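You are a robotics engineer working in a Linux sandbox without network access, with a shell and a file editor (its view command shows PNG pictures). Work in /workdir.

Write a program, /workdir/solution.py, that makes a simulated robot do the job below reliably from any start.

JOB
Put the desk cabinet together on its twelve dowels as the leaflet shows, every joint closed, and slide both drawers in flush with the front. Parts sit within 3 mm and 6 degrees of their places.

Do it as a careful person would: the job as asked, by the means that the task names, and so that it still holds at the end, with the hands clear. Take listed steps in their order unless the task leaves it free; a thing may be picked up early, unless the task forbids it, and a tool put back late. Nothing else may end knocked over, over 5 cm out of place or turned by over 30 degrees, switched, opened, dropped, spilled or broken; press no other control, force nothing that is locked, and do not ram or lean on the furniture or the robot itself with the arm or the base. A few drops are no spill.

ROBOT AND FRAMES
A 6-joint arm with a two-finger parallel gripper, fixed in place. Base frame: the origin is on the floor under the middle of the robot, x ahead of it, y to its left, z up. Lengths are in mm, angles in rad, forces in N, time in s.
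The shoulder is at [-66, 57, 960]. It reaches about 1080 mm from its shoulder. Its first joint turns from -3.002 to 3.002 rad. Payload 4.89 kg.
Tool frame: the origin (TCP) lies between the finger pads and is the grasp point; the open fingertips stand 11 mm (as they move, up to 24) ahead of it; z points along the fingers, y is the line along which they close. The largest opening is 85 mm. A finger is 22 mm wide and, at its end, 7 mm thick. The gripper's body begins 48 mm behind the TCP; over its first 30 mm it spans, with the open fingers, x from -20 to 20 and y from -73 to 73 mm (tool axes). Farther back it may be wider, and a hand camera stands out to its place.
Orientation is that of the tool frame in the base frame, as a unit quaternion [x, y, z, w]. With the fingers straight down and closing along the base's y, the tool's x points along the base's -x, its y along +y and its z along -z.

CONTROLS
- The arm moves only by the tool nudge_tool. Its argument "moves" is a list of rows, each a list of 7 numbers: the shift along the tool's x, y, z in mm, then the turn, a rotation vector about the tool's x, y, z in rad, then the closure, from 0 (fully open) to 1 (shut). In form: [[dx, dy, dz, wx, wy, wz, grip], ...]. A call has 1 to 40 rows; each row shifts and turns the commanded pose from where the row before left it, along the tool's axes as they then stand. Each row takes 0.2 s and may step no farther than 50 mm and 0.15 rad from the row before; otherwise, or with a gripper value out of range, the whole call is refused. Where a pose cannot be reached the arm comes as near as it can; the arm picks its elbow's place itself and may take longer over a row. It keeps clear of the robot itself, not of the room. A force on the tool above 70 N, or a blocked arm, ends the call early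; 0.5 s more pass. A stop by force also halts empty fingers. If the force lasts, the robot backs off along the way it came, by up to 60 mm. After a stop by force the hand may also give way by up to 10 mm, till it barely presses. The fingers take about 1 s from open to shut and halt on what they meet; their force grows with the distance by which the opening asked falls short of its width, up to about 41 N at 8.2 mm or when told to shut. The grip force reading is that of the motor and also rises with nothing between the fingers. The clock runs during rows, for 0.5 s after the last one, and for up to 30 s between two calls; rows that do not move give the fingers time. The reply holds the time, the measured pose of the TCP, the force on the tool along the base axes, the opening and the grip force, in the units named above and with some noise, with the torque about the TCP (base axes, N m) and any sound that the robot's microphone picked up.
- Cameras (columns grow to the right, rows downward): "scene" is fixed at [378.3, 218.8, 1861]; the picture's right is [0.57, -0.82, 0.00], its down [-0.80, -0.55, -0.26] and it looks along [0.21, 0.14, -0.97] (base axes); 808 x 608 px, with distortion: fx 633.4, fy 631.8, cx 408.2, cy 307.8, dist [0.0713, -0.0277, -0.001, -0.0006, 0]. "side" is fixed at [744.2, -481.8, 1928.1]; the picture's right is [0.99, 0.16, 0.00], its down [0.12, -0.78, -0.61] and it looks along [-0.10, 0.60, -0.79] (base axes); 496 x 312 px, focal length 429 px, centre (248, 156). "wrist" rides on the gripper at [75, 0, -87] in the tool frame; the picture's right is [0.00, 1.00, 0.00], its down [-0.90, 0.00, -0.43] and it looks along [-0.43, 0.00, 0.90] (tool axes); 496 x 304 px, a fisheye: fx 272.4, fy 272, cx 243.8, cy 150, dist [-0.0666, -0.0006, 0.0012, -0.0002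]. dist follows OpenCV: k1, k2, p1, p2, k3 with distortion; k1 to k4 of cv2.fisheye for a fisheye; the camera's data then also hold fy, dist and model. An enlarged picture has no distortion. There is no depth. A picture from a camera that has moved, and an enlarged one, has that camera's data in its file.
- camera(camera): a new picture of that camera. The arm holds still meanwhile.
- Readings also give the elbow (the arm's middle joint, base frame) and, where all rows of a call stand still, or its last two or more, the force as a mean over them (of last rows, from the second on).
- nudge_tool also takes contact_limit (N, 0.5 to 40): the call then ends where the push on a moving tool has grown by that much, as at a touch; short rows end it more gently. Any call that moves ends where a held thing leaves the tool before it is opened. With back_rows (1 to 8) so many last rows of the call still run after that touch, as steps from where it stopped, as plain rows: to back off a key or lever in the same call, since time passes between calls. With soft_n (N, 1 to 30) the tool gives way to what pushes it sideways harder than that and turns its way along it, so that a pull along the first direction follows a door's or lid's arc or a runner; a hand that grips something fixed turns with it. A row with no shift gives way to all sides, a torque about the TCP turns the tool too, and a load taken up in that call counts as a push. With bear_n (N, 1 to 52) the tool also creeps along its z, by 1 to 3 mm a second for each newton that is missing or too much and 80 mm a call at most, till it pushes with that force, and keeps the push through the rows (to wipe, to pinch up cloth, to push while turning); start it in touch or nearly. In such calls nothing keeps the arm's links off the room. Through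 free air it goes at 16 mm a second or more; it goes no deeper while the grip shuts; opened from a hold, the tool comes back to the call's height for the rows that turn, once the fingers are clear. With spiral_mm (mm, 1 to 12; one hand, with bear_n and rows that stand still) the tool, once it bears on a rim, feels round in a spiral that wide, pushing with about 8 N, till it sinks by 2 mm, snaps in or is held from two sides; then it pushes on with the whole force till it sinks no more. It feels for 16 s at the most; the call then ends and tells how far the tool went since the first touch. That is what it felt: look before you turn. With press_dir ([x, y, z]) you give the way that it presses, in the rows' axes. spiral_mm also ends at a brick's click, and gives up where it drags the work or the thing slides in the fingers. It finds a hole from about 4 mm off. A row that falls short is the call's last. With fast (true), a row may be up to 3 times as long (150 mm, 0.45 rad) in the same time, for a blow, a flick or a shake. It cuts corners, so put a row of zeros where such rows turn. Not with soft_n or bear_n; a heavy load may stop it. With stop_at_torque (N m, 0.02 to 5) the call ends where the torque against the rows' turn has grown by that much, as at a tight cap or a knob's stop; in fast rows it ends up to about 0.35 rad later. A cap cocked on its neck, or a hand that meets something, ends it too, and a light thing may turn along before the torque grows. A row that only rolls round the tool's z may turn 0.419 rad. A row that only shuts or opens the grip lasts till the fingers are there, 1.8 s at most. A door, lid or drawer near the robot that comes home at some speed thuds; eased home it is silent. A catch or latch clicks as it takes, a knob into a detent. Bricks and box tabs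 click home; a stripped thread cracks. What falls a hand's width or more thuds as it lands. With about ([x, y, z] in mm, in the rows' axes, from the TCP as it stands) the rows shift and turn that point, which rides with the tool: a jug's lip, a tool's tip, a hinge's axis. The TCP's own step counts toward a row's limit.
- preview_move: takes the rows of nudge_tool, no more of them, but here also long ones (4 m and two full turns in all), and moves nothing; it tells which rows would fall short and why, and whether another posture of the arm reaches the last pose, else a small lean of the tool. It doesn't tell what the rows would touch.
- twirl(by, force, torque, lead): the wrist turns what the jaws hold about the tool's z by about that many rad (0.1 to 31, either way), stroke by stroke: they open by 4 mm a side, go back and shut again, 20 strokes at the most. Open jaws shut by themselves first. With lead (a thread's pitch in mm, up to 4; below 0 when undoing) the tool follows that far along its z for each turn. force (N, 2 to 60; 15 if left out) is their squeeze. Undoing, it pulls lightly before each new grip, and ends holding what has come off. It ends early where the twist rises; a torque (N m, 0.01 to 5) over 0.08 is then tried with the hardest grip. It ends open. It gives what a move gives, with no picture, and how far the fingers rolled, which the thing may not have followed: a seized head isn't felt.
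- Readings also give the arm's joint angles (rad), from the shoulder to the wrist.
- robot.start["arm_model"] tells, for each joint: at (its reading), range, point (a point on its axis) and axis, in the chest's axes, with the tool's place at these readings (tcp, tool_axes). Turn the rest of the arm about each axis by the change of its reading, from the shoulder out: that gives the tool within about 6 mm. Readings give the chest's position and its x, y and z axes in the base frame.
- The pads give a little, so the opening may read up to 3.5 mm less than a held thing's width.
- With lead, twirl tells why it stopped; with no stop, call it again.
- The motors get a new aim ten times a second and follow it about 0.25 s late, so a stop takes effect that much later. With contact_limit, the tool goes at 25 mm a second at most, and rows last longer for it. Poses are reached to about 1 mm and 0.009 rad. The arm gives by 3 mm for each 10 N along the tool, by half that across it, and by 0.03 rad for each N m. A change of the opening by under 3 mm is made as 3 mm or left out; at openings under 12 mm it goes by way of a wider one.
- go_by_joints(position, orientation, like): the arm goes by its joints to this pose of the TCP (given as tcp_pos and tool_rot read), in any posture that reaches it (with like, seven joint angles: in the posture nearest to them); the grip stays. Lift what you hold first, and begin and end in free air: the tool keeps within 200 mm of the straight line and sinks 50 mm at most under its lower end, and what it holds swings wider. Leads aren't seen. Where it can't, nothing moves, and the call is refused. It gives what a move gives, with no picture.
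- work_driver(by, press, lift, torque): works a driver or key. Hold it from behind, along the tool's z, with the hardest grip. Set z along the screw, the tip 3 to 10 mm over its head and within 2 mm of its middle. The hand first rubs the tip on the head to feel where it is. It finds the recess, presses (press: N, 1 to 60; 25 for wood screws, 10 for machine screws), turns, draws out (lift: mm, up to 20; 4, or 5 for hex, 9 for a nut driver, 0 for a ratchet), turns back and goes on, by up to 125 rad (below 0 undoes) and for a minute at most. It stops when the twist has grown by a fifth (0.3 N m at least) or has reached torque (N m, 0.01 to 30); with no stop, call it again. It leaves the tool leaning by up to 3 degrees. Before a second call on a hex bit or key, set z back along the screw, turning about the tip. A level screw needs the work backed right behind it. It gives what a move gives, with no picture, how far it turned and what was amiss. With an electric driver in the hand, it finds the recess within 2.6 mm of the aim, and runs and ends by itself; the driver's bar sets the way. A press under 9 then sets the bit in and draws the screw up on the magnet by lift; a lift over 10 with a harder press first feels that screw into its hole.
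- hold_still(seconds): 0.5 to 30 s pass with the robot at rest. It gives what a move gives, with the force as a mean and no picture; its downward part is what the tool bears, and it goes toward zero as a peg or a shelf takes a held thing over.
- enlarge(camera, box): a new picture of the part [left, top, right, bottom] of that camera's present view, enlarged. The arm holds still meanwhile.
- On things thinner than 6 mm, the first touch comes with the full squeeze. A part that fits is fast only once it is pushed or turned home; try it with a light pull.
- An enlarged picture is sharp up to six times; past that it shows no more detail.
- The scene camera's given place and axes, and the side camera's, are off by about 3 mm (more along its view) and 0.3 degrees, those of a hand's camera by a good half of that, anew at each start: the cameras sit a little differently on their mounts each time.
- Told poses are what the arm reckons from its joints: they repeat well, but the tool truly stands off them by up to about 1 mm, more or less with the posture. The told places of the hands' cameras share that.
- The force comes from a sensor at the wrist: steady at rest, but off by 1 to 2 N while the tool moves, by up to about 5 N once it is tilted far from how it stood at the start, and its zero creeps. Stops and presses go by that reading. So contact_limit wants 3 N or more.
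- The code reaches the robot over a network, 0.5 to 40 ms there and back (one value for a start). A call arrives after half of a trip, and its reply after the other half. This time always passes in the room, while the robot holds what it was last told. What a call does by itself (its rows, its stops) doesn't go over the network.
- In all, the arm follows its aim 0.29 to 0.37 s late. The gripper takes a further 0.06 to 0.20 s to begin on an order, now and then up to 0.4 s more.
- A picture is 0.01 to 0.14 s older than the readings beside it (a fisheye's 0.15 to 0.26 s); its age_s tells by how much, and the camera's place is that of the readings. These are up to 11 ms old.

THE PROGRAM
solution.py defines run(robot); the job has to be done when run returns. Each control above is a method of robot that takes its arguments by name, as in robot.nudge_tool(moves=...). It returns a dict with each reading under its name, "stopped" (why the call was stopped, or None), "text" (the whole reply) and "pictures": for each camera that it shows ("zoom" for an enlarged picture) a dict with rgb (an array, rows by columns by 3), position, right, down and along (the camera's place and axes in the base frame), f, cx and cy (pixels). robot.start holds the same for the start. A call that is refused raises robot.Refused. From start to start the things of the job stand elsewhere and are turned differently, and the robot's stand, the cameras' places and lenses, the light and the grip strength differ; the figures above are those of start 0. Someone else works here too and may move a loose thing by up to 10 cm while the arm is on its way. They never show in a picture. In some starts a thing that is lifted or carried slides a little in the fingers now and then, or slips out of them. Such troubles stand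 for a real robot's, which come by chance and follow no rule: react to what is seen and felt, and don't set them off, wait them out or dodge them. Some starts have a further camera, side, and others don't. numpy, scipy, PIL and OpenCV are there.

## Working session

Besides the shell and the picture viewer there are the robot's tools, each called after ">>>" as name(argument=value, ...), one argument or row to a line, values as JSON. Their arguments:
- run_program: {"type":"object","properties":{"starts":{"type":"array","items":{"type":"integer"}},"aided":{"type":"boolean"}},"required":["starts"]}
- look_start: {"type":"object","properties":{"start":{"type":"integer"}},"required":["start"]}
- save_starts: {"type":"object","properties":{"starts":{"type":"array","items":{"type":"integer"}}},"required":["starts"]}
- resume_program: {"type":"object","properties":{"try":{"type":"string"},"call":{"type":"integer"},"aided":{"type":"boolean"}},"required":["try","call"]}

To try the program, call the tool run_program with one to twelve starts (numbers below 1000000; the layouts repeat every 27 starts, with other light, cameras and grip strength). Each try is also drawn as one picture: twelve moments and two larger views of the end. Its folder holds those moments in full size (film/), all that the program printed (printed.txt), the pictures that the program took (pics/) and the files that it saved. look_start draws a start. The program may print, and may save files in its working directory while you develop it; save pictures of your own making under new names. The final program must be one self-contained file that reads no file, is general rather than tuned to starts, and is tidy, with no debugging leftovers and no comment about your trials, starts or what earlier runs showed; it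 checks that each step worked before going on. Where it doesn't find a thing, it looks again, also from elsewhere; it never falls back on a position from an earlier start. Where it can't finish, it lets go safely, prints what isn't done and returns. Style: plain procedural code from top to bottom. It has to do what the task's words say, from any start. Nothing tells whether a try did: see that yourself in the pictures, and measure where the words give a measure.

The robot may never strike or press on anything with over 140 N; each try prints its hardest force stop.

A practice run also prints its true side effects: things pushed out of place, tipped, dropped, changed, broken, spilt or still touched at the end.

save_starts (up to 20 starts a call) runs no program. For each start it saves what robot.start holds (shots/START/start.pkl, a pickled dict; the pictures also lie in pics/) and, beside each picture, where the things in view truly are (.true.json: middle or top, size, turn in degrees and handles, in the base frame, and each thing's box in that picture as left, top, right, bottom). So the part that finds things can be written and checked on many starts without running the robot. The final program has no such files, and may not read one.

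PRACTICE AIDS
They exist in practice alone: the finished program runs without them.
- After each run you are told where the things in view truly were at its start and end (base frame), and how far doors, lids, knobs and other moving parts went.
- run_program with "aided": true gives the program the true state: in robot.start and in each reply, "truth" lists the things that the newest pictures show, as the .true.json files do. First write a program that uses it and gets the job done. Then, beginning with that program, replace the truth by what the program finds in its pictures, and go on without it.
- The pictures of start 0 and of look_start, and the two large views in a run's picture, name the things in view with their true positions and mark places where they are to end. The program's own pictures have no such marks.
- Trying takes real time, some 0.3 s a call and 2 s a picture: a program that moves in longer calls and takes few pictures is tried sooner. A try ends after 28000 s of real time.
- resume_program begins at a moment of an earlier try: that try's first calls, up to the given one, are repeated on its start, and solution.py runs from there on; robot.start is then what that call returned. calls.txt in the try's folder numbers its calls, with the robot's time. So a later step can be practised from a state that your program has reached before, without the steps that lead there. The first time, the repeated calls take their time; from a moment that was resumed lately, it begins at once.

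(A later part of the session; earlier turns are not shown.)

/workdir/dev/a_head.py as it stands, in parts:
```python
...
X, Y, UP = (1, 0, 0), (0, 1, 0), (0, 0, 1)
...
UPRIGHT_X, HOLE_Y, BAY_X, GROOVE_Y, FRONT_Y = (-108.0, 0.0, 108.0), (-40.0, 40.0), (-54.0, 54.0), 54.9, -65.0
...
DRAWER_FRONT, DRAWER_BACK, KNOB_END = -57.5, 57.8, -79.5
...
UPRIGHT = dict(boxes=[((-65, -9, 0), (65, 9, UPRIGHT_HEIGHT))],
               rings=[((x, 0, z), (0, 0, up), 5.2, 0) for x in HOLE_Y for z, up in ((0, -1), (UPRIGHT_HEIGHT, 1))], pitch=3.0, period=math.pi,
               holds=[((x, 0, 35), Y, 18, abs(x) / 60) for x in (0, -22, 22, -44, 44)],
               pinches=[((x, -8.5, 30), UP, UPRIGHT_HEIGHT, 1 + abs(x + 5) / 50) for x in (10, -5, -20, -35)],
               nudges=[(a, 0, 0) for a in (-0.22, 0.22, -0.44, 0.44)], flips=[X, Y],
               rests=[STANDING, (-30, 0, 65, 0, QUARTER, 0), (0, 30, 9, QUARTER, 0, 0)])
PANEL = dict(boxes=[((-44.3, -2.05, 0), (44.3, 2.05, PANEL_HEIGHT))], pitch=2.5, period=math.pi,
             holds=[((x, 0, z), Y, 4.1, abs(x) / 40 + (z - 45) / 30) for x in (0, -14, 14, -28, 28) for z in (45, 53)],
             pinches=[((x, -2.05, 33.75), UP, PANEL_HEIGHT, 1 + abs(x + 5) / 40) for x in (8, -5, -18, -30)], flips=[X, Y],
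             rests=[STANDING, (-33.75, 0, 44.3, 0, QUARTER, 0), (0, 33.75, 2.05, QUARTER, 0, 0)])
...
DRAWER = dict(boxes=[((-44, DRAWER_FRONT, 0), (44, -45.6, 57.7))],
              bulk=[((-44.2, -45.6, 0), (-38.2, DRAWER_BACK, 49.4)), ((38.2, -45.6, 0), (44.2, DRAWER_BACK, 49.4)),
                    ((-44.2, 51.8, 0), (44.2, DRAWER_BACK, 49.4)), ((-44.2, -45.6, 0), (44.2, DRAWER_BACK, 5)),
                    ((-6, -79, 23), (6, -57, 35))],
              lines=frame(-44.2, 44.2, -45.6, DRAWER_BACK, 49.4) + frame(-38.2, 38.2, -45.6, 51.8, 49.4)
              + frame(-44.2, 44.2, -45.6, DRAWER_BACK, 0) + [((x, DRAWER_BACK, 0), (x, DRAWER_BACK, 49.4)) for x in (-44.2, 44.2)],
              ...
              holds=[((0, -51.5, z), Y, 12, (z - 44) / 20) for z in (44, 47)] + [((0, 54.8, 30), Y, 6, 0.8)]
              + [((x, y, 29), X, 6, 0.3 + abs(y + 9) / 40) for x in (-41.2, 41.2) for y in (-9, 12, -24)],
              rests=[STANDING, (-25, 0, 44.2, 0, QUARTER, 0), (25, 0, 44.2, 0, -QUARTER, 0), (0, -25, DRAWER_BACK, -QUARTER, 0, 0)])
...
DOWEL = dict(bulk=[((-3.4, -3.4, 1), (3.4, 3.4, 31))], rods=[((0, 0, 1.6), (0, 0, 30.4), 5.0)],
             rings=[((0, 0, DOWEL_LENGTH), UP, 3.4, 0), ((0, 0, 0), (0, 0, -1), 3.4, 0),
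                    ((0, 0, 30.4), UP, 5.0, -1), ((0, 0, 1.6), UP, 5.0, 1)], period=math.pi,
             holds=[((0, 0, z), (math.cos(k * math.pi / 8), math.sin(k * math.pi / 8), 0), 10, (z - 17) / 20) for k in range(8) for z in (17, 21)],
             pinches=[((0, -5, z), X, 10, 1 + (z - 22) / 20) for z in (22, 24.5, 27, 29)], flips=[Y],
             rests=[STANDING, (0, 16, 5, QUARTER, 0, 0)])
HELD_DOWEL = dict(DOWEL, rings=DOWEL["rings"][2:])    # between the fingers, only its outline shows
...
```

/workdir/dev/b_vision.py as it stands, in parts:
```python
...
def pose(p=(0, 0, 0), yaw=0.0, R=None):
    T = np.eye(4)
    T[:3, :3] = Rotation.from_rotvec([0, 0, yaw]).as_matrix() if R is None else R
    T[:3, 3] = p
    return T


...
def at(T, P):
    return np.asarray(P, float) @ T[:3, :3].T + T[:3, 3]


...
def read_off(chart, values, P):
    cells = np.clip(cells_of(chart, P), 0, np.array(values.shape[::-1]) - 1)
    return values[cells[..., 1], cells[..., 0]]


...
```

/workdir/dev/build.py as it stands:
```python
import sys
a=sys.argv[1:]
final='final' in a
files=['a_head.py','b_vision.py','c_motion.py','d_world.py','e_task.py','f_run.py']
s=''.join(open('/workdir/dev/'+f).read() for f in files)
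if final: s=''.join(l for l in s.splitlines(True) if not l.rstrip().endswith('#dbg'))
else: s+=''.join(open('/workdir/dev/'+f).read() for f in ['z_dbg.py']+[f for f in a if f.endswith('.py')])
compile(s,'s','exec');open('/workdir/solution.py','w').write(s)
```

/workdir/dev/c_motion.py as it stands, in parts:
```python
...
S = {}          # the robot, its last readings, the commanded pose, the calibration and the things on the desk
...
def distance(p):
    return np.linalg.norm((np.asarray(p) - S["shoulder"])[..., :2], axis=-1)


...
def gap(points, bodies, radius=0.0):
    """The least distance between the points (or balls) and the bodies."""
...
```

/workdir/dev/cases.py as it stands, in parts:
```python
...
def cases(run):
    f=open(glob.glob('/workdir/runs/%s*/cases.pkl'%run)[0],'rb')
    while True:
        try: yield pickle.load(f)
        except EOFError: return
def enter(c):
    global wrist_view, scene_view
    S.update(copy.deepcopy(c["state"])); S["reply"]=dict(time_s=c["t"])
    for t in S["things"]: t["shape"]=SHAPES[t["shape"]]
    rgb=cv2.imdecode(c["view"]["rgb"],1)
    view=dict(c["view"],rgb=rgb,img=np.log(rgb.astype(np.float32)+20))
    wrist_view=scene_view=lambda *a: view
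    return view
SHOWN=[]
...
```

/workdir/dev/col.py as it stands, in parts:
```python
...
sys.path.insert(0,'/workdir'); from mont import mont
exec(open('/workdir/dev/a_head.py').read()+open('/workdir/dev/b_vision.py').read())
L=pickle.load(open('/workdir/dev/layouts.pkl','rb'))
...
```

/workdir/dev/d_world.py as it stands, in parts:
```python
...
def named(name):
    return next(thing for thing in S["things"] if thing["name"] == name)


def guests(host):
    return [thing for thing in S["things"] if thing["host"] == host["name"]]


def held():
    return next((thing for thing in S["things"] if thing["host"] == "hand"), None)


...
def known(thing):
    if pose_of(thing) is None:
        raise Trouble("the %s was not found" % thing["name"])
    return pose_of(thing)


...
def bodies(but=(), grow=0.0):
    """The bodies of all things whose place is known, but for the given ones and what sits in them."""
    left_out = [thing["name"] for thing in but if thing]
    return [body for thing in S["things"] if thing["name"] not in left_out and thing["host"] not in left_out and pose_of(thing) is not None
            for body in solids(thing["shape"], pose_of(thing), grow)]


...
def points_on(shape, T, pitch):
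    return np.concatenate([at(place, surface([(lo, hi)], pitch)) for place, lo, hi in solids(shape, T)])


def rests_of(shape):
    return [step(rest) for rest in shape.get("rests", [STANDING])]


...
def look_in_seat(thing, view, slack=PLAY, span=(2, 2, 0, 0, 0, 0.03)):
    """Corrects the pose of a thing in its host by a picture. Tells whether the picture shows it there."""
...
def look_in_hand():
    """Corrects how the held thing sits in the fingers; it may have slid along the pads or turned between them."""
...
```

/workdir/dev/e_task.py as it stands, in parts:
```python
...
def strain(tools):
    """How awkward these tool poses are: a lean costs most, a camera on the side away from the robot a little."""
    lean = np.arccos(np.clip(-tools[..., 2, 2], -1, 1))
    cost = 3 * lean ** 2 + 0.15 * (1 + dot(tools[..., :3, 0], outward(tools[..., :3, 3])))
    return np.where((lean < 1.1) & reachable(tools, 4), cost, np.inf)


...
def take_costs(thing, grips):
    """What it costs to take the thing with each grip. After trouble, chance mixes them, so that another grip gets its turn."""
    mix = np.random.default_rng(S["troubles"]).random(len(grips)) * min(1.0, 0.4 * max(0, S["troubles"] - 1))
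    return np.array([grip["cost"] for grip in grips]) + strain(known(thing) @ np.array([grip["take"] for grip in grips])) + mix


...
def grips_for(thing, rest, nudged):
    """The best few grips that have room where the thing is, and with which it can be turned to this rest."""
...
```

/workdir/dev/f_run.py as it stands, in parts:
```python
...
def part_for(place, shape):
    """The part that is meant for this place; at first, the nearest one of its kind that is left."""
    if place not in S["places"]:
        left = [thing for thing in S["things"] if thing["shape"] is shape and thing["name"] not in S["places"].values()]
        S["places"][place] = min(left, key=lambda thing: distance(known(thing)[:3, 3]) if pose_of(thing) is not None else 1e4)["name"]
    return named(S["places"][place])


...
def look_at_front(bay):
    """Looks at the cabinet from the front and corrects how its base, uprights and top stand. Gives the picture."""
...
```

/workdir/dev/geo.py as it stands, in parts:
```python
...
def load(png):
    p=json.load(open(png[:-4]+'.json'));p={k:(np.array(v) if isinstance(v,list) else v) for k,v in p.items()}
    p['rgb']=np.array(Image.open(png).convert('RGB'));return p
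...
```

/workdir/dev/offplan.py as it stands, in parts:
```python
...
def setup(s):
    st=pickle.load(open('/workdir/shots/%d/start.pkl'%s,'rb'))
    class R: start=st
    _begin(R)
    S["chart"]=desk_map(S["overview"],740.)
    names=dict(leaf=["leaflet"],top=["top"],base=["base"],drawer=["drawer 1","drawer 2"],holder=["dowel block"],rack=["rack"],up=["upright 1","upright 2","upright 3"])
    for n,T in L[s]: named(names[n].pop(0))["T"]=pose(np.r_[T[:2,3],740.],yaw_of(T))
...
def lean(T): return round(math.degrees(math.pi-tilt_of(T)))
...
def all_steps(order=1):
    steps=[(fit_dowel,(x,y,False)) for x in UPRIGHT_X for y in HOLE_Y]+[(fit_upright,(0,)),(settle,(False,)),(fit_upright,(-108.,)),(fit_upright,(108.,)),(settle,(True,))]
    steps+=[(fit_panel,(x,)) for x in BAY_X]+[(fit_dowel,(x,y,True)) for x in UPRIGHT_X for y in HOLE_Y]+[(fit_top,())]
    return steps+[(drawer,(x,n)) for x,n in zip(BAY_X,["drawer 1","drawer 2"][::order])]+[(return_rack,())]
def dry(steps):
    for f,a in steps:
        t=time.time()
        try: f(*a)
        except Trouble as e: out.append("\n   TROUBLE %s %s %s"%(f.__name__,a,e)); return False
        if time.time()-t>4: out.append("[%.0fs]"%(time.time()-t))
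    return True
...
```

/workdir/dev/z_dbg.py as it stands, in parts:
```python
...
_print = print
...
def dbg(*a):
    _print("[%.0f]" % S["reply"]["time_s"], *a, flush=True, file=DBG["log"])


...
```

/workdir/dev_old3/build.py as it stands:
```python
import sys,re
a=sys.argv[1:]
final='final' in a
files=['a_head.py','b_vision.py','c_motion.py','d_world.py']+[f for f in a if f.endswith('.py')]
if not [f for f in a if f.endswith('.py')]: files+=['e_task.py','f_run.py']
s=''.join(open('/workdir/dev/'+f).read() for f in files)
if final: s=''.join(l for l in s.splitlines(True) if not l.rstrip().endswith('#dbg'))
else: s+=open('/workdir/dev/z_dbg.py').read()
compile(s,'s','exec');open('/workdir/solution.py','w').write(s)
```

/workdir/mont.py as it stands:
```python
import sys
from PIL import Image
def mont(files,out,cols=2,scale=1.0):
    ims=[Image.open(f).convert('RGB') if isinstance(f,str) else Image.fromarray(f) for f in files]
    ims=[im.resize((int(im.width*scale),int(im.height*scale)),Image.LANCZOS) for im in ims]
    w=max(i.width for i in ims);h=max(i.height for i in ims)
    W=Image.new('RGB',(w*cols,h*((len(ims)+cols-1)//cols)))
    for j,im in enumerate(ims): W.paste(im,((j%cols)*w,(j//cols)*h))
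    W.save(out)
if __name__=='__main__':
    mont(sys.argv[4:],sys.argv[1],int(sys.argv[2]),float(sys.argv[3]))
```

```bash
cd /workdir && python3 - <<'EOF'
s=open('dev/a_head.py').read()
a='''              + [((x, y, 29), X, 6, 0.3 + abs(y + 9) / 40) for x in (-41.2, 41.2) for y in (-9, 12, -24)],'''
b='''              + [((x, y, z), X, 6, abs(y + 9) / 40 + (z - 23) / 20) for x in (-41.2, 41.2) for y in (-24, -9, 2, 12, 24) for z in (29, 39)],'''
assert a in s
open('dev/a_head.py','w').write(s.replace(a,b))
EOF
python3 dev/build.py; cat > /tmp/t.py <<'EOF'
__name__="x"
exec(open('/workdir/dev/offplan.py').read())
setup(2); out=[]
print=_print
for t in S["things"]:
    if not t["host"]: t["T"]=None
for name in ("drawer 1","top","upright 1","rack"):
    d=named(name)
    print(name)
    for r in (960,1000,1040,1070,1100,1130):
        row=[]
        for yaw in range(0,360 if name[0]=="d" else 180,15):
            d["T"]=pose((60+r,0,740),math.radians(yaw))
            g=grips_for(d,np.eye(4),False); n=""
            if not g: g=grips_for(d,np.eye(4),True); n="n"
            row.append("%3s"%(str(lean(d["T"]@g[0]["take"]))+n if g else "--"))
        print(r," ".join(row))
    d["T"]=None
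EOF
python3 /tmp/t.py; python3 - <<'EOF'
import pickle,numpy as np
L=pickle.load(open('/workdir/dev/layouts.pkl','rb'))
for s in L: print(s," ".join("%s %.0f"%(n[:3],np.hypot(T[0,3]-60,T[1,3])) for n,T in L[s]))
EOF
```

```text
drawer 1
960  20  10  10  10  10  10  10  10  10  10  10  10  20  10  10  10  10  10  10  10  10  10  10  10
1000  20  20  20  20  20  20  20  20  20  20  20  20  20  20  20  20  20  20  20  20  20  20  20  20
1040  40  30  30  30  30  30  30  30  30  30  30  30  40  30  30  30  30  30  30  30  30  30  30  30
1070  50  40  40  --  40  40  40  30  40  40  40  40  50  40  40  50  50  50  50  40  50  --  40  40
1100  --  --  --  --  --  --  --  50  --  --  --  --  --  60  --  --  --  --  --  --  --  --  --  --
1130  --  --  --  --  --  --  --  --  --  --  --  --  --  --  --  --  --  --  --  --  --  --  --  --
top
960  10  10  10  20  20 20n 20n 20n  20  20  10  10
1000  20  20  20  30  50 50n  --  -- 30n  30  20  20
1040  30  30  30  50 50n  --  --  --  -- 40n  40  30
1070  40  40  50 50n  --  --  --  --  -- 50n  50  40
1100  50  60 60n  --  --  --  --  --  --  --  -- 50n
1130  --  --  --  --  --  --  --  --  --  --  --  --
upright 1
960  10  10  10  10  20 13n 13n 13n  20  10  10  10
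1000  20  20  20  20  40 25n 25n 25n  40  20  20  10
1040  20  20  30  40 32n 32n  --  -- 32n  40  30  20
1070  30  30  40 32n 38n  --  --  --  -- 32n  40  30
1100  40  40  60 46n  --  --  --  --  --  -- 38n  40
1130 61n 61n  --  --  --  --  --  --  --  --  --  --
rack
960  --  --  20  10  10  10  10  10  10  10  20  --
1000  --  --  --  20  20  20  10  20  20  20  40  --
1040  --  --  --  50  30  30  20  30  30  40  --  --
1070  --  --  --  --  40  40  30  30  40  --  --  --
1100  --  --  --  --  --  --  40  50  --  --  --  --
1130  --  --  --  --  --  --  --  --  --  --  --  --
0 lea 996 top 981 bas 837 dra 929 dra 994 hol 694 rac 802 up 980 up 770 up 667
1 lea 1016 top 914 bas 814 dra 1012 dra 903 hol 659 rac 891 up 658 up 711 up 772
2 lea 940 top 838 bas 705 dra 894 dra 1064 hol 596 rac 868 up 1025 up 706 up 793
3 lea 1030 top 865 bas 740 dra 950 dra 991 hol 667 rac 916 up 812 up 793 up 808
4 lea 960 top 838 bas 769 dra 911 dra 777 hol 622 rac 793 up 644 up 943 up 663
5 lea 982 top 825 bas 802 dra 980 dra 1023 hol 655 rac 908 up 781 up 807 up 875
6 lea 1037 top 974 bas 861 dra 1046 dra 903 hol 647 rac 878 up 661 up 716 up 791
7 lea 1007 top 901 bas 824 dra 1048 dra 962 hol 684 rac 936 up 653 up 765 up 911
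8 lea 932 top 770 bas 628 dra 976 dra 862 hol 562 rac 876 up 870 up 837 up 705
9 lea 1037 top 996 bas 700 dra 968 dra 915 hol 763 rac 868 up 733 up 957 up 734
10 lea 978 top 879 bas 777 dra 1023 dra 869 hol 645 rac 849 up 705 up 791 up 586
11 lea 945 top 780 bas 684 dra 993 dra 860 hol 566 rac 862 up 664 up 706 up 785
12 lea 956 top 810 bas 725 dra 918 dra 1048 hol 593 rac 955 up 801 up 846 up 739
13 lea 962 top 726 bas 771 dra 1039 dra 887 hol 562 rac 998 up 712 up 885 up 636
```

```bash
cd /workdir && cat > dev/offdrop.py <<'EOF'
"""Offline: parts dropped at random places; does the planner find a ladder?"""
import sys
args=sys.argv[1:]; __name__="x"
exec(open('/workdir/dev/offplan.py').read())
kind=args[0]
for s in map(int,args[1:]):
    rng=np.random.default_rng(s)
    setup(s); out=[]; st=all_steps(1)
    k,shape,rest=dict(dowel=(2,DOWEL,1),updowel=(14,DOWEL,1),upright=(8,UPRIGHT,2),upend=(8,UPRIGHT,1),panel=(11,PANEL,2),drawer=(20,DRAWER,1),back=(20,DRAWER,3))[kind]
    dry(st[:k]); out=[]
    f,a=st[k]
    thing=named("drawer 1") if shape is DRAWER else part_for(dict(dowel=("dowel",0.0,-40.0,False),updowel=("dowel",-108.0,40.0,True),upright=("upright",-108.),upend=("upright",-108.),panel=("panel",-54.0))[kind],shape)
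    p=known(thing)[:3,3]
    while True:
        T=pose(np.r_[p[:2]+rng.normal(0,70,2),740],rng.uniform(0,6.3))@rests_of(shape)[rest]
        pts=points_on(shape,T,6)
        if gap(pts,bodies([thing]))>1 and read_off(S["chart"],S["chart"]["desk"],pts).all(): break
    out.append("[gap %.0f r%.0f]"%(gap(pts,bodies([thing])),distance(T[:3,3])))
    thing.update(host=None,T=T)
    t0=time.time(); dry([st[k]]); _print(kind,s,"%.0fs"%(time.time()-t0)," ".join(out),flush=True)
EOF
(for k in upright dowel; do timeout 280 python3 dev/offdrop.py $k 0 1 2 3 4 5 6 7 8 9; done > /tmp/a.txt 2>&1 & for k in panel drawer; do timeout 280 python3 dev/offdrop.py $k 0 1 2 3 4 5 6 7 8 9; done > /tmp/b.txt 2>&1; wait; cat /tmp/a.txt /tmp/b.txt)
```

```text
upright 0 0s [gap 32 r778] u2(40p r5) -> desk r833 rest1 lean 50; u2(50 r8) -> base lean 40;
upright 1 1s [gap 40 r637] u2(50p r5) -> desk r719 rest1 lean 40; u2(50 r8) -> base lean 40;
upright 2 1s [gap 32 r745] u3(50p r5) -> desk r771 rest1 lean 40; u3(50 r8) -> base lean 40;
upright 3 0s [gap 26 r746] u3(50p r5) -> desk r816 rest1 lean 40; u3(50 r8) -> base lean 40;
upright 4 1s [gap 37 r633] u3(50p r5) -> desk r646 rest1 lean 40; u3(50 r8) -> base lean 40;
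upright 5 0s [gap 1000 r754] u2(50p r5) -> desk r715 rest1 lean 40; u2(50 r8) -> base lean 40;
upright 6 1s [gap 4 r721] u2(50p r5) -> desk r695 rest1 lean 40; u2(50 r7) -> base lean 40;
upright 7 0s [gap 50 r799] u2(50p r5) -> desk r846 rest1 lean 40; u2(50 r8) -> base lean 40;
upright 8 1s [gap 9 r805] u2(40p r5) -> desk r824 rest1 lean 50; u2(50 r8) -> base lean 40;
upright 9 0s [gap 24 r764] u3(50p r5) -> desk r788 rest1 lean 40; u3(50 r8) -> base lean 40;
dowel 0 11s [gap 5 r760] 
   TROUBLE fit_dowel (0.0, -40.0, False) no way was found to take the dowel 11
dowel 1 0s [gap 43 r618] d11(45 r3) -> base lean 50;
dowel 2 5s [gap 11 r566] 
   TROUBLE fit_dowel (0.0, -40.0, False) no way was found to take the dowel 9
dowel 3 0s [gap 10 r567] d10(60p r3) -> base lean 30;
dowel 4 0s [gap 11 r584] d11(62 r3) -> base lean 30;
dowel 5 0s [gap 62 r692] d11(50p r3) -> base lean 40;
dowel 6 1s [gap 29 r735] d10(40p r3) -> base lean 50;
dowel 7 0s [gap 30 r600] d12(60p r3) -> base lean 30;
dowel 8 0s [gap 35 r630] d5(50p r3) -> base lean 40;
dowel 9 0s [gap 1000 r581] d11(60p r3) -> base lean 30;
panel 0 1s [gap 9 r890] p2(50p r5) -> rack lean 40; p2(60 r4) -> base lean 30;
panel 1 2s [gap 30 r766] rack(0 r7) -> desk r734 rest0 lean 0; p2(40p r5) -> rack lean 50; p2(50 r4) -> base lean 40;
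panel 2 1s [gap 2 r783] rack(0 r8) -> desk r772 rest0 lean 0; p2(50p r5) -> rack lean 40; p2(50 r4) -> base lean 40;
panel 3 1s [gap 1000 r1090] rack(0 r8) -> desk r789 rest0 lean 0; 
   TROUBLE fit_panel (-54.0,) no way was found to take the back panel 2
panel 4 1s [gap 38 r804] p2(50p r5) -> rack lean 40; p2(50 r4) -> base lean 40;
panel 5 1s [gap 4 r967] rack(0 r7) -> desk r789 rest0 lean 0; 
   TROUBLE fit_panel (-54.0,) no way was found to take the back panel 2
panel 6 2s [gap 32 r918] rack(0 r7) -> desk r792 rest0 lean 0; p2(40p r5) -> rack lean 50; p2(50 r4) -> base lean 40;
panel 7 2s [gap 5 r944] rack(20 r5) -> desk r784 rest0 lean 20; p2(50p r5) -> rack lean 40; p2(50 r4) -> base lean 40;
panel 8 2s [gap 22 r766] rack(0 r7) -> desk r800 rest0 lean 0; p2(50p r5) -> rack lean 40; p2(50 r4) -> base lean 40;
panel 9 2s [gap 26 r786] rack(0 r3) -> desk r715 rest0 lean 0; p2(50p r5) -> rack lean 40; p2(50 r4) -> base lean 40;
drawer 0 1s [gap 5 r909] 
   TROUBLE drawer (-54.0, 'drawer 1') no way was found to take the drawer 1
drawer 1 0s [gap 41 r1032] 
   TROUBLE drawer (-54.0, 'drawer 1') no way was found to take the drawer 1
drawer 2 1s [gap 45 r893] drawer 1(30 r5) -> desk r772 rest0 lean 60; drawer 1(0 r3)
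drawer 3 1s [gap 57 r918] drawer 1(30 r5) -> desk r848 rest0 lean 60; drawer 1(0 r3)
drawer 4 1s [gap 13 r843] 
   TROUBLE drawer (-54.0, 'drawer 1') no way was found to take the drawer 1
drawer 5 1s [gap 34 r923] drawer 1(50 r6) -> desk r805 rest0 lean 40; drawer 1(0 r3)
drawer 6 0s [gap 7 r1161] 
   TROUBLE drawer (-54.0, 'drawer 1') no way was found to take the drawer 1
drawer 7 0s [gap 73 r1052] 
   TROUBLE drawer (-54.0, 'drawer 1') no way was found to take the drawer 1
drawer 8 2s [gap 14 r970] drawer 1(60 r8) -> desk r864 rest0 lean 30; drawer 1(10 r3)
drawer 9 0s [gap 54 r1011] 
   TROUBLE drawer (-54.0, 'drawer 1') no way was found to take the drawer 1
```

```bash
cd /workdir && python3 - <<'EOF'
s=open('dev/a_head.py').read()
a='''             pinches=[((0, -5, z), X, 10, 1 + (z - 22) / 20) for z in (22, 24.5, 27, 29)], flips=[Y],
'''
b='''             pinches=[((0, -5, z), X, 10, 1 + (z - 22) / 20) for z in (22, 24.5, 27, 29)] + [((x, -5, 16), UP, 32, 2) for x in (-3, 3)], flips=[Y],
'''
assert a in s
open('dev/a_head.py','w').write(s.replace(a,b))
s=open('dev/e_task.py').read()
a='''    return np.array([grip["cost"] for grip in grips]) + strain('''
b='''    lying = "pinches" in thing["shape"] and abs(known(thing)[2, 1]) > 0.85 and thing is not held()
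    return np.array([np.inf if lying and not grip["pinch"] else grip["cost"] for grip in grips]) + strain('''
assert a in s
s=s.replace(a,b)
s=s.replace('''    return np.array([np.inf if lying and not grip["pinch"] else grip["cost"] for grip in grips]) + strain(known(thing) @ np.array([grip["take"] for grip in grips])) + mix
''','''    costs = np.array([np.inf if lying and not grip["pinch"] else grip["cost"] for grip in grips])
    return costs + strain(known(thing) @ np.array([grip["take"] for grip in grips])) + mix
''')
open('dev/e_task.py','w').write(s)
EOF
python3 dev/build.py; timeout 200 python3 dev/offdrop.py dowel 0 1 2 3 4; cat > /tmp/t.py <<'EOF'
exec(open('/workdir/dev/cases.py').read())
def view_of(*a): pass
for run in ("020_start0","020_start3","020_start1"):
    n=0
    for c in cases(run):
        if c["caller"]=="look_in_hand" and "panel" in c["name"]:
            v=enter(c); dbg(run); look_in_hand(); n+=1
            if n>2: break
for i,im in enumerate(SHOWN[:8]): cv2.imwrite('/tmp/s%d.png'%i,im[...,::-1])
EOF
python3 /tmp/t.py && python3 mont.py pics/a.png 4 0.6 /tmp/s[0-7].png
```

```text
dowel 0 2s [gap 5 r760] d11(10p r4) -> desk r803 rest1 lean 10; d11(50p r3) -> base lean 40;
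dowel 1 0s [gap 43 r618] d11(60p r3) -> base lean 30;
dowel 2 1s [gap 11 r566] d9(0p r3) -> desk r553 rest1 lean 0; d9(40p r3) -> base lean 50;
dowel 3 0s [gap 10 r567] d10(60p r3) -> base lean 30;
dowel 4 0s [gap 11 r584] d11(40p r3) -> base lean 50;
[443] 020_start0
[443]   in hand back panel 2 [-0.2  0.  -1. ] [-0.1  3.8  0. ] 0.93
[487] 020_start0
[487]   in hand back panel 1 [-0.2  0.  -0.8] [0.1 4.9 0.1] 0.94
[412] 020_start3
[412]   in hand back panel 2 [ 0.2 -0.2 -0.3] [-1.  -0.7 -0.7] 0.88
[448] 020_start3
[448]   in hand back panel 1 [ 0.1 -0.2 -0.3] [-0.8 -0.1 -0.8] 0.92
[397] 020_start1
[397]   in hand back panel 2 [0.3 0.1 0.1] [ 0.2  4.5 -0. ] 0.58
[397]   in hand back panel 2 [-0.2  0.1  4.9] [0.3 4.6 0.1] 0.9
[428] 020_start1
[428]   in hand back panel 2 [ 0.   0.  -0.2] [-0.  -8.8  0.2] 0.54
[428]   in hand back panel 2 [ 0.2 -0.  -4.3] [ -0.2 189.3   0.2] 0.66
[431] 020_start1
[431]   in hand back panel 2 [ 0.  -0.1  0.3] [ 2.3  9.9 -1.1] 0.53
[431]   in hand back panel 2 [-0.2 -0.1 -6.9] [  0.5 294.2  -1.7] 0.74
```

View /workdir/pics/a.png

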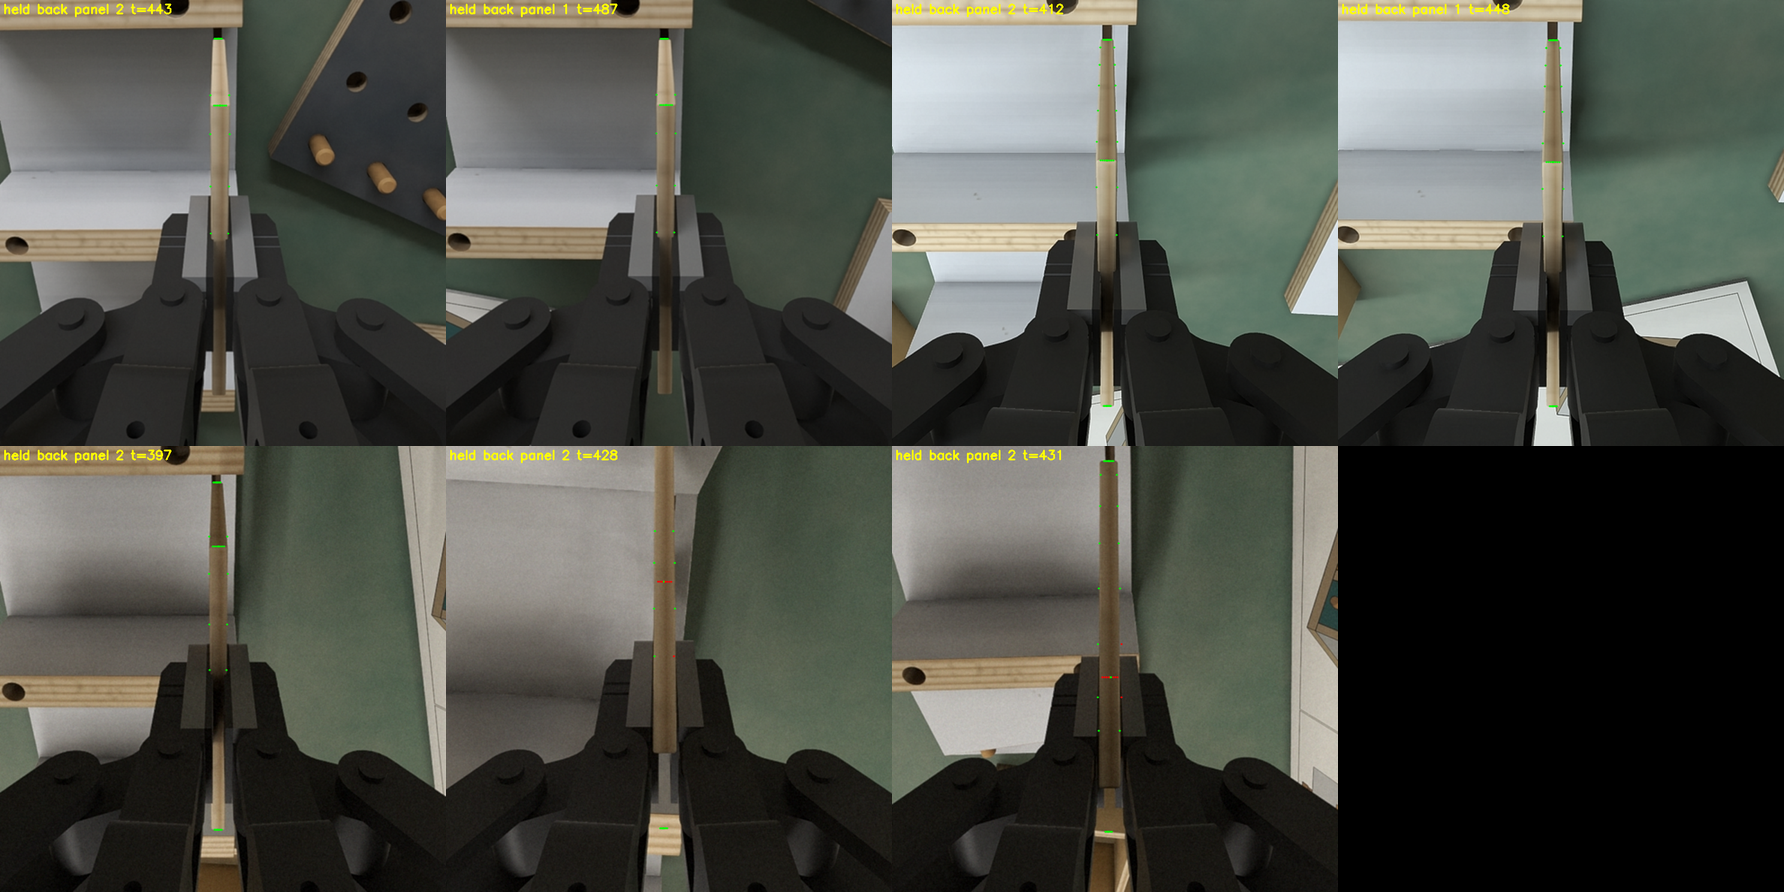

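```bash
cd /workdir && cat > /tmp/t.py <<'EOF'
exec(open('/workdir/dev/cases.py').read())
def view_of(*a): pass
for run,ts in (("020_start3",(856,866,946,955,972)),("020_start0",range(780,915))):
    for c in cases(run):
        if c["caller"]=="look" and c["name"]=="base" and round(c["t"]) in ts and c["state"]["opening"]<3:
            v=enter(c); dbg(run); 
            for t in S["things"]: t.setdefault("last",None)
            look_at_front(54); look_at_front(54)
            SHOWN.pop(-2)
            for d in guests(named("base")):
                if d["shape"] is DRAWER:
                    look_in_seat(d, v, [1, 3, 0.3, 0.004, 0.004, 0.01], (1, 10, 0, 0, 0, 0)); dbg(d["name"],FRONT_Y - at(d["seat"], (0, DRAWER_FRONT, 0))[1])
for i,im in enumerate(SHOWN[:8]): cv2.imwrite('/tmp/s%d.png'%i,im[...,::-1])
EOF
python3 /tmp/t.py | grep -v "seat upr" | head -75 && python3 mont.py pics/a.png 3 0.8 /tmp/s[134].png
```

```text
[856] 020_start3
[856]   look base [-0.8 -1.5 -0.1] 12 0.86
[856]   look base [-0.8 -1.5 -0.1] 12 0.86
[856]   base alone [ 0.1  0.2 -0.1] -5 0.97
[856]   seat top [-0.2  0.2 -0. ] [4.7 0.5 2.4] 0.91
[856]   look base [ 0. -0. -0.] 0 0.91
[856]   look base [ 0. -0. -0.] 0 0.91
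[856]   base alone [ 0.1 -0.  -0.1] 1 0.97
[856]   seat top [-0.   0.1  0.1] [ 2.   0.4 -1.1] 0.91
[856]   seat yellow drawer [ 0.4  1.7 -0.4] [ 2.6  0.2 -4.6] 0.95
[856] yellow drawer 35.96169696731509
[866] 020_start3
[866]   look base [ 0.4 -0.9  0.1] 8 0.83
[866]   look base [ 0.4 -0.9  0.1] 8 0.82
[866]   base alone [-0.1  0.2 -0. ] -6 0.98
[866]   seat top [-0.1 -0.   0.2] [ 4.3 -0.4  3.3] 0.89
[866]   look base [-0.1 -0.2  0.2] 1 0.88
[866]   look base [-0.1 -0.2  0.2] 1 0.88
[866]   base alone [ 0.1  0.1 -0. ] -1 0.96
[866]   seat top [0.1 0.1 0.1] [2.2 0.6 0.8] 0.89
[866]   seat yellow drawer [ 0.9 -0.6 -0.2] [ 4.1 -0.2 -0.1] 0.97
[866] yellow drawer 0.8675027685646626
[946] 020_start3
[946]   look base [0.7 0.  0.1] -3 0.84
[946]   look base [0.7 0.  0.1] -3 0.84
[946]   base alone [ 0.2 -0.3 -0. ] -3 0.92
[946]   seat top [-0.3  0.8  0.1] [ 5.6 -0.3  2.1] 0.9
[946]   look base [0. 0. 0.] -1 0.87
[946]   look base [0. 0. 0.] -1 0.87
[946]   base alone [ 0. -0. -0.] 1 0.79
[946]   seat top [-0.1  0.1  0.1] [ 3.  -0.7 -1. ] 0.9
[946]   seat yellow drawer [-0.8 -2.7 -0.1] [ 0.3 -2.3  3.4] 0.93
[946] yellow drawer 3.051102256045226
[946]   seat teal drawer [-0.6  2.5 -0.4] [ 3.6 -0.1  4. ] 0.92
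[946] teal drawer 35.68928020897812
[955] 020_start3
[955]   look base [ 1.7 -0.5  0.1] -8 0.81
[955]   look base [ 1.7 -0.5  0.1] -8 0.81
[955]   base alone [ 0.1 -0.  -0.1] -1 0.95
[955]   seat top [-0.3  0.8  0.1] [ 4.6 -0.3  2.3] 0.9
[955]   look base [0.2 0.  0.1] -1 0.87
[955]   look base [0.2 0.  0.1] -1 0.87
[955]   base alone [-0.1  0.1 -0.1] 1 0.9
[955]   seat top [-0.   0.1  0.1] [ 2.5 -0.4  0.2] 0.91
[955]   seat yellow drawer [-1.  -3.  -0.1] [-0.4 -0.7  3.1] 0.95
[955] yellow drawer 3.3333277962379384
[955]   seat teal drawer [ 1.6  4.8 -0. ] [ 0.6 -0.2  1.4] 0.95
[955] teal drawer -4.691703271489196
[972] 020_start3
[972]   look base [ 0.3 -0.4 -0. ] -6 0.81
[972]   look base [ 0.3 -0.4 -0. ] -6 0.81
[972]   base alone [ 0.1 -0.1 -0.1] -1 0.92
[972]   seat top [-0.3  0.8  0. ] [ 4.4 -0.6  2.4] 0.91
[972]   look base [ 0.1 -0.   0.1] -1 0.87
[972]   look base [ 0.1 -0.   0.1] -1 0.87
[972]   base alone [-0.   0.  -0.1] 1 0.88
[972]   seat top [-0.   0.2  0.1] [ 2.5 -0.5 -0.6] 0.91
[972]   seat yellow drawer [-0.9 -3.  -0.1] [-0.4 -0.9  2.6] 0.95
[972] yellow drawer 3.378058354075506
[972]   seat teal drawer [0.2 0.9 0. ] [-0.6 -0.2  2.8] 0.94
[972] teal drawer -4.8432079813267706
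[820] 020_start0
[820]   look base [ 1.8 -0.1 -0.3] -9 0.83
[820]   look base [ 1.8 -0.1 -0.3] -9 0.83
[820]   base alone [-0.7  0.  -0.1] -3 0.95
[820]   seat top [ 0.6  1.1 -0.2] [ 5.9 -0.4  7.5] 0.9
[820]   look base [ 0.  -0.  -0.1] 0 0.91
[820]   look base [ 0.  -0.  -0.1] 0 0.91
[820]   base alone [-0.2 -0.  -0.1] 0 0.94
[820]   seat top [0.2 0.2 0. ] [ 2.5 -0.4 -0.2] 0.91
[820]   seat yellow drawer [ 0.6  1.7 -0.3] [ 4.1 -3.3  8.5] 0.89
[820] yellow drawer 35.709276382537766
[829] 020_start0
[829]   look base [ 0.5 -0.8 -0.2] 3 0.8
[829]   look base [ 0.5 -0.8 -0.2] 3 0.8
```

View /workdir/pics/a.png

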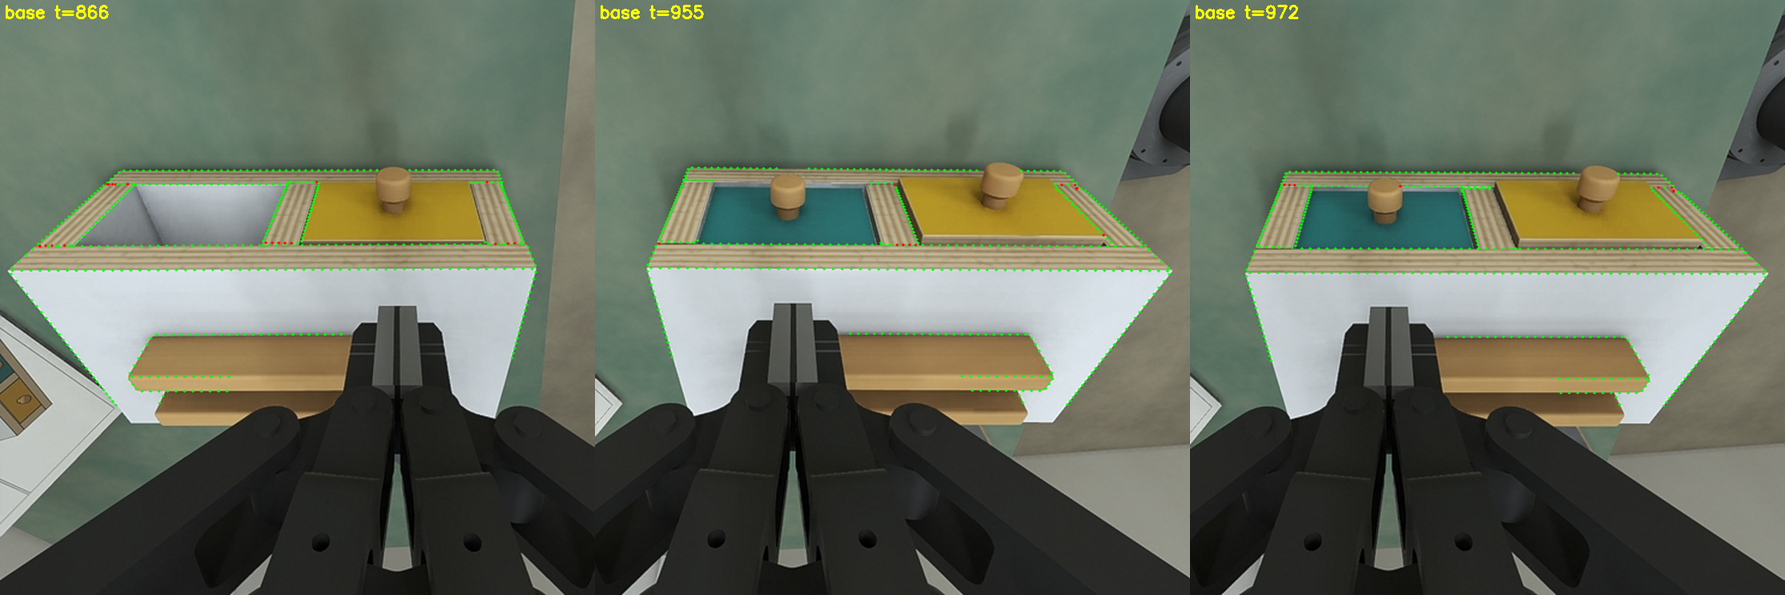

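```bash
cd /workdir; ls; ls dev; wc -l dev/*.py solution.py
```

```text
dev
dev_old1
dev_old2
dev_old3
mont.py
pics
runs
shots
solution.py
start0
a_head.py
b_vision.py
build.py
c_motion.py
cal7.pkl
cases.py
col.py
d_world.py
devlib.py
dims.py
dims2.py
e_task.py
f_run.py
geo.py
hand.py
layouts.pkl
leaf.py
offdrop.py
offplan.py
plan_draw.py
res.py
resume.txt
sv.py
t1.py
t2.py
t3.py
t4.py
t5.py
x1.py
x2.py
x3.py
x4.py
z_dbg.py
    84 dev/a_head.py
   384 dev/b_vision.py
     8 dev/build.py
   303 dev/c_motion.py
    29 dev/cases.py
    24 dev/col.py
   400 dev/d_world.py
    18 dev/devlib.py
    64 dev/dims.py
    19 dev/dims2.py
   389 dev/e_task.py
   422 dev/f_run.py
    19 dev/geo.py
    12 dev/hand.py
    18 dev/leaf.py
    20 dev/offdrop.py
    57 dev/offplan.py
    24 dev/plan_draw.py
     9 dev/res.py
    19 dev/sv.py
    38 dev/t1.py
     1 dev/t2.py
    29 dev/t3.py
    13 dev/t4.py
    12 dev/t5.py
    49 dev/x1.py
    31 dev/x2.py
   105 dev/x3.py
    78 dev/x4.py
   100 dev/z_dbg.py
  2082 solution.py
  4860 total
```

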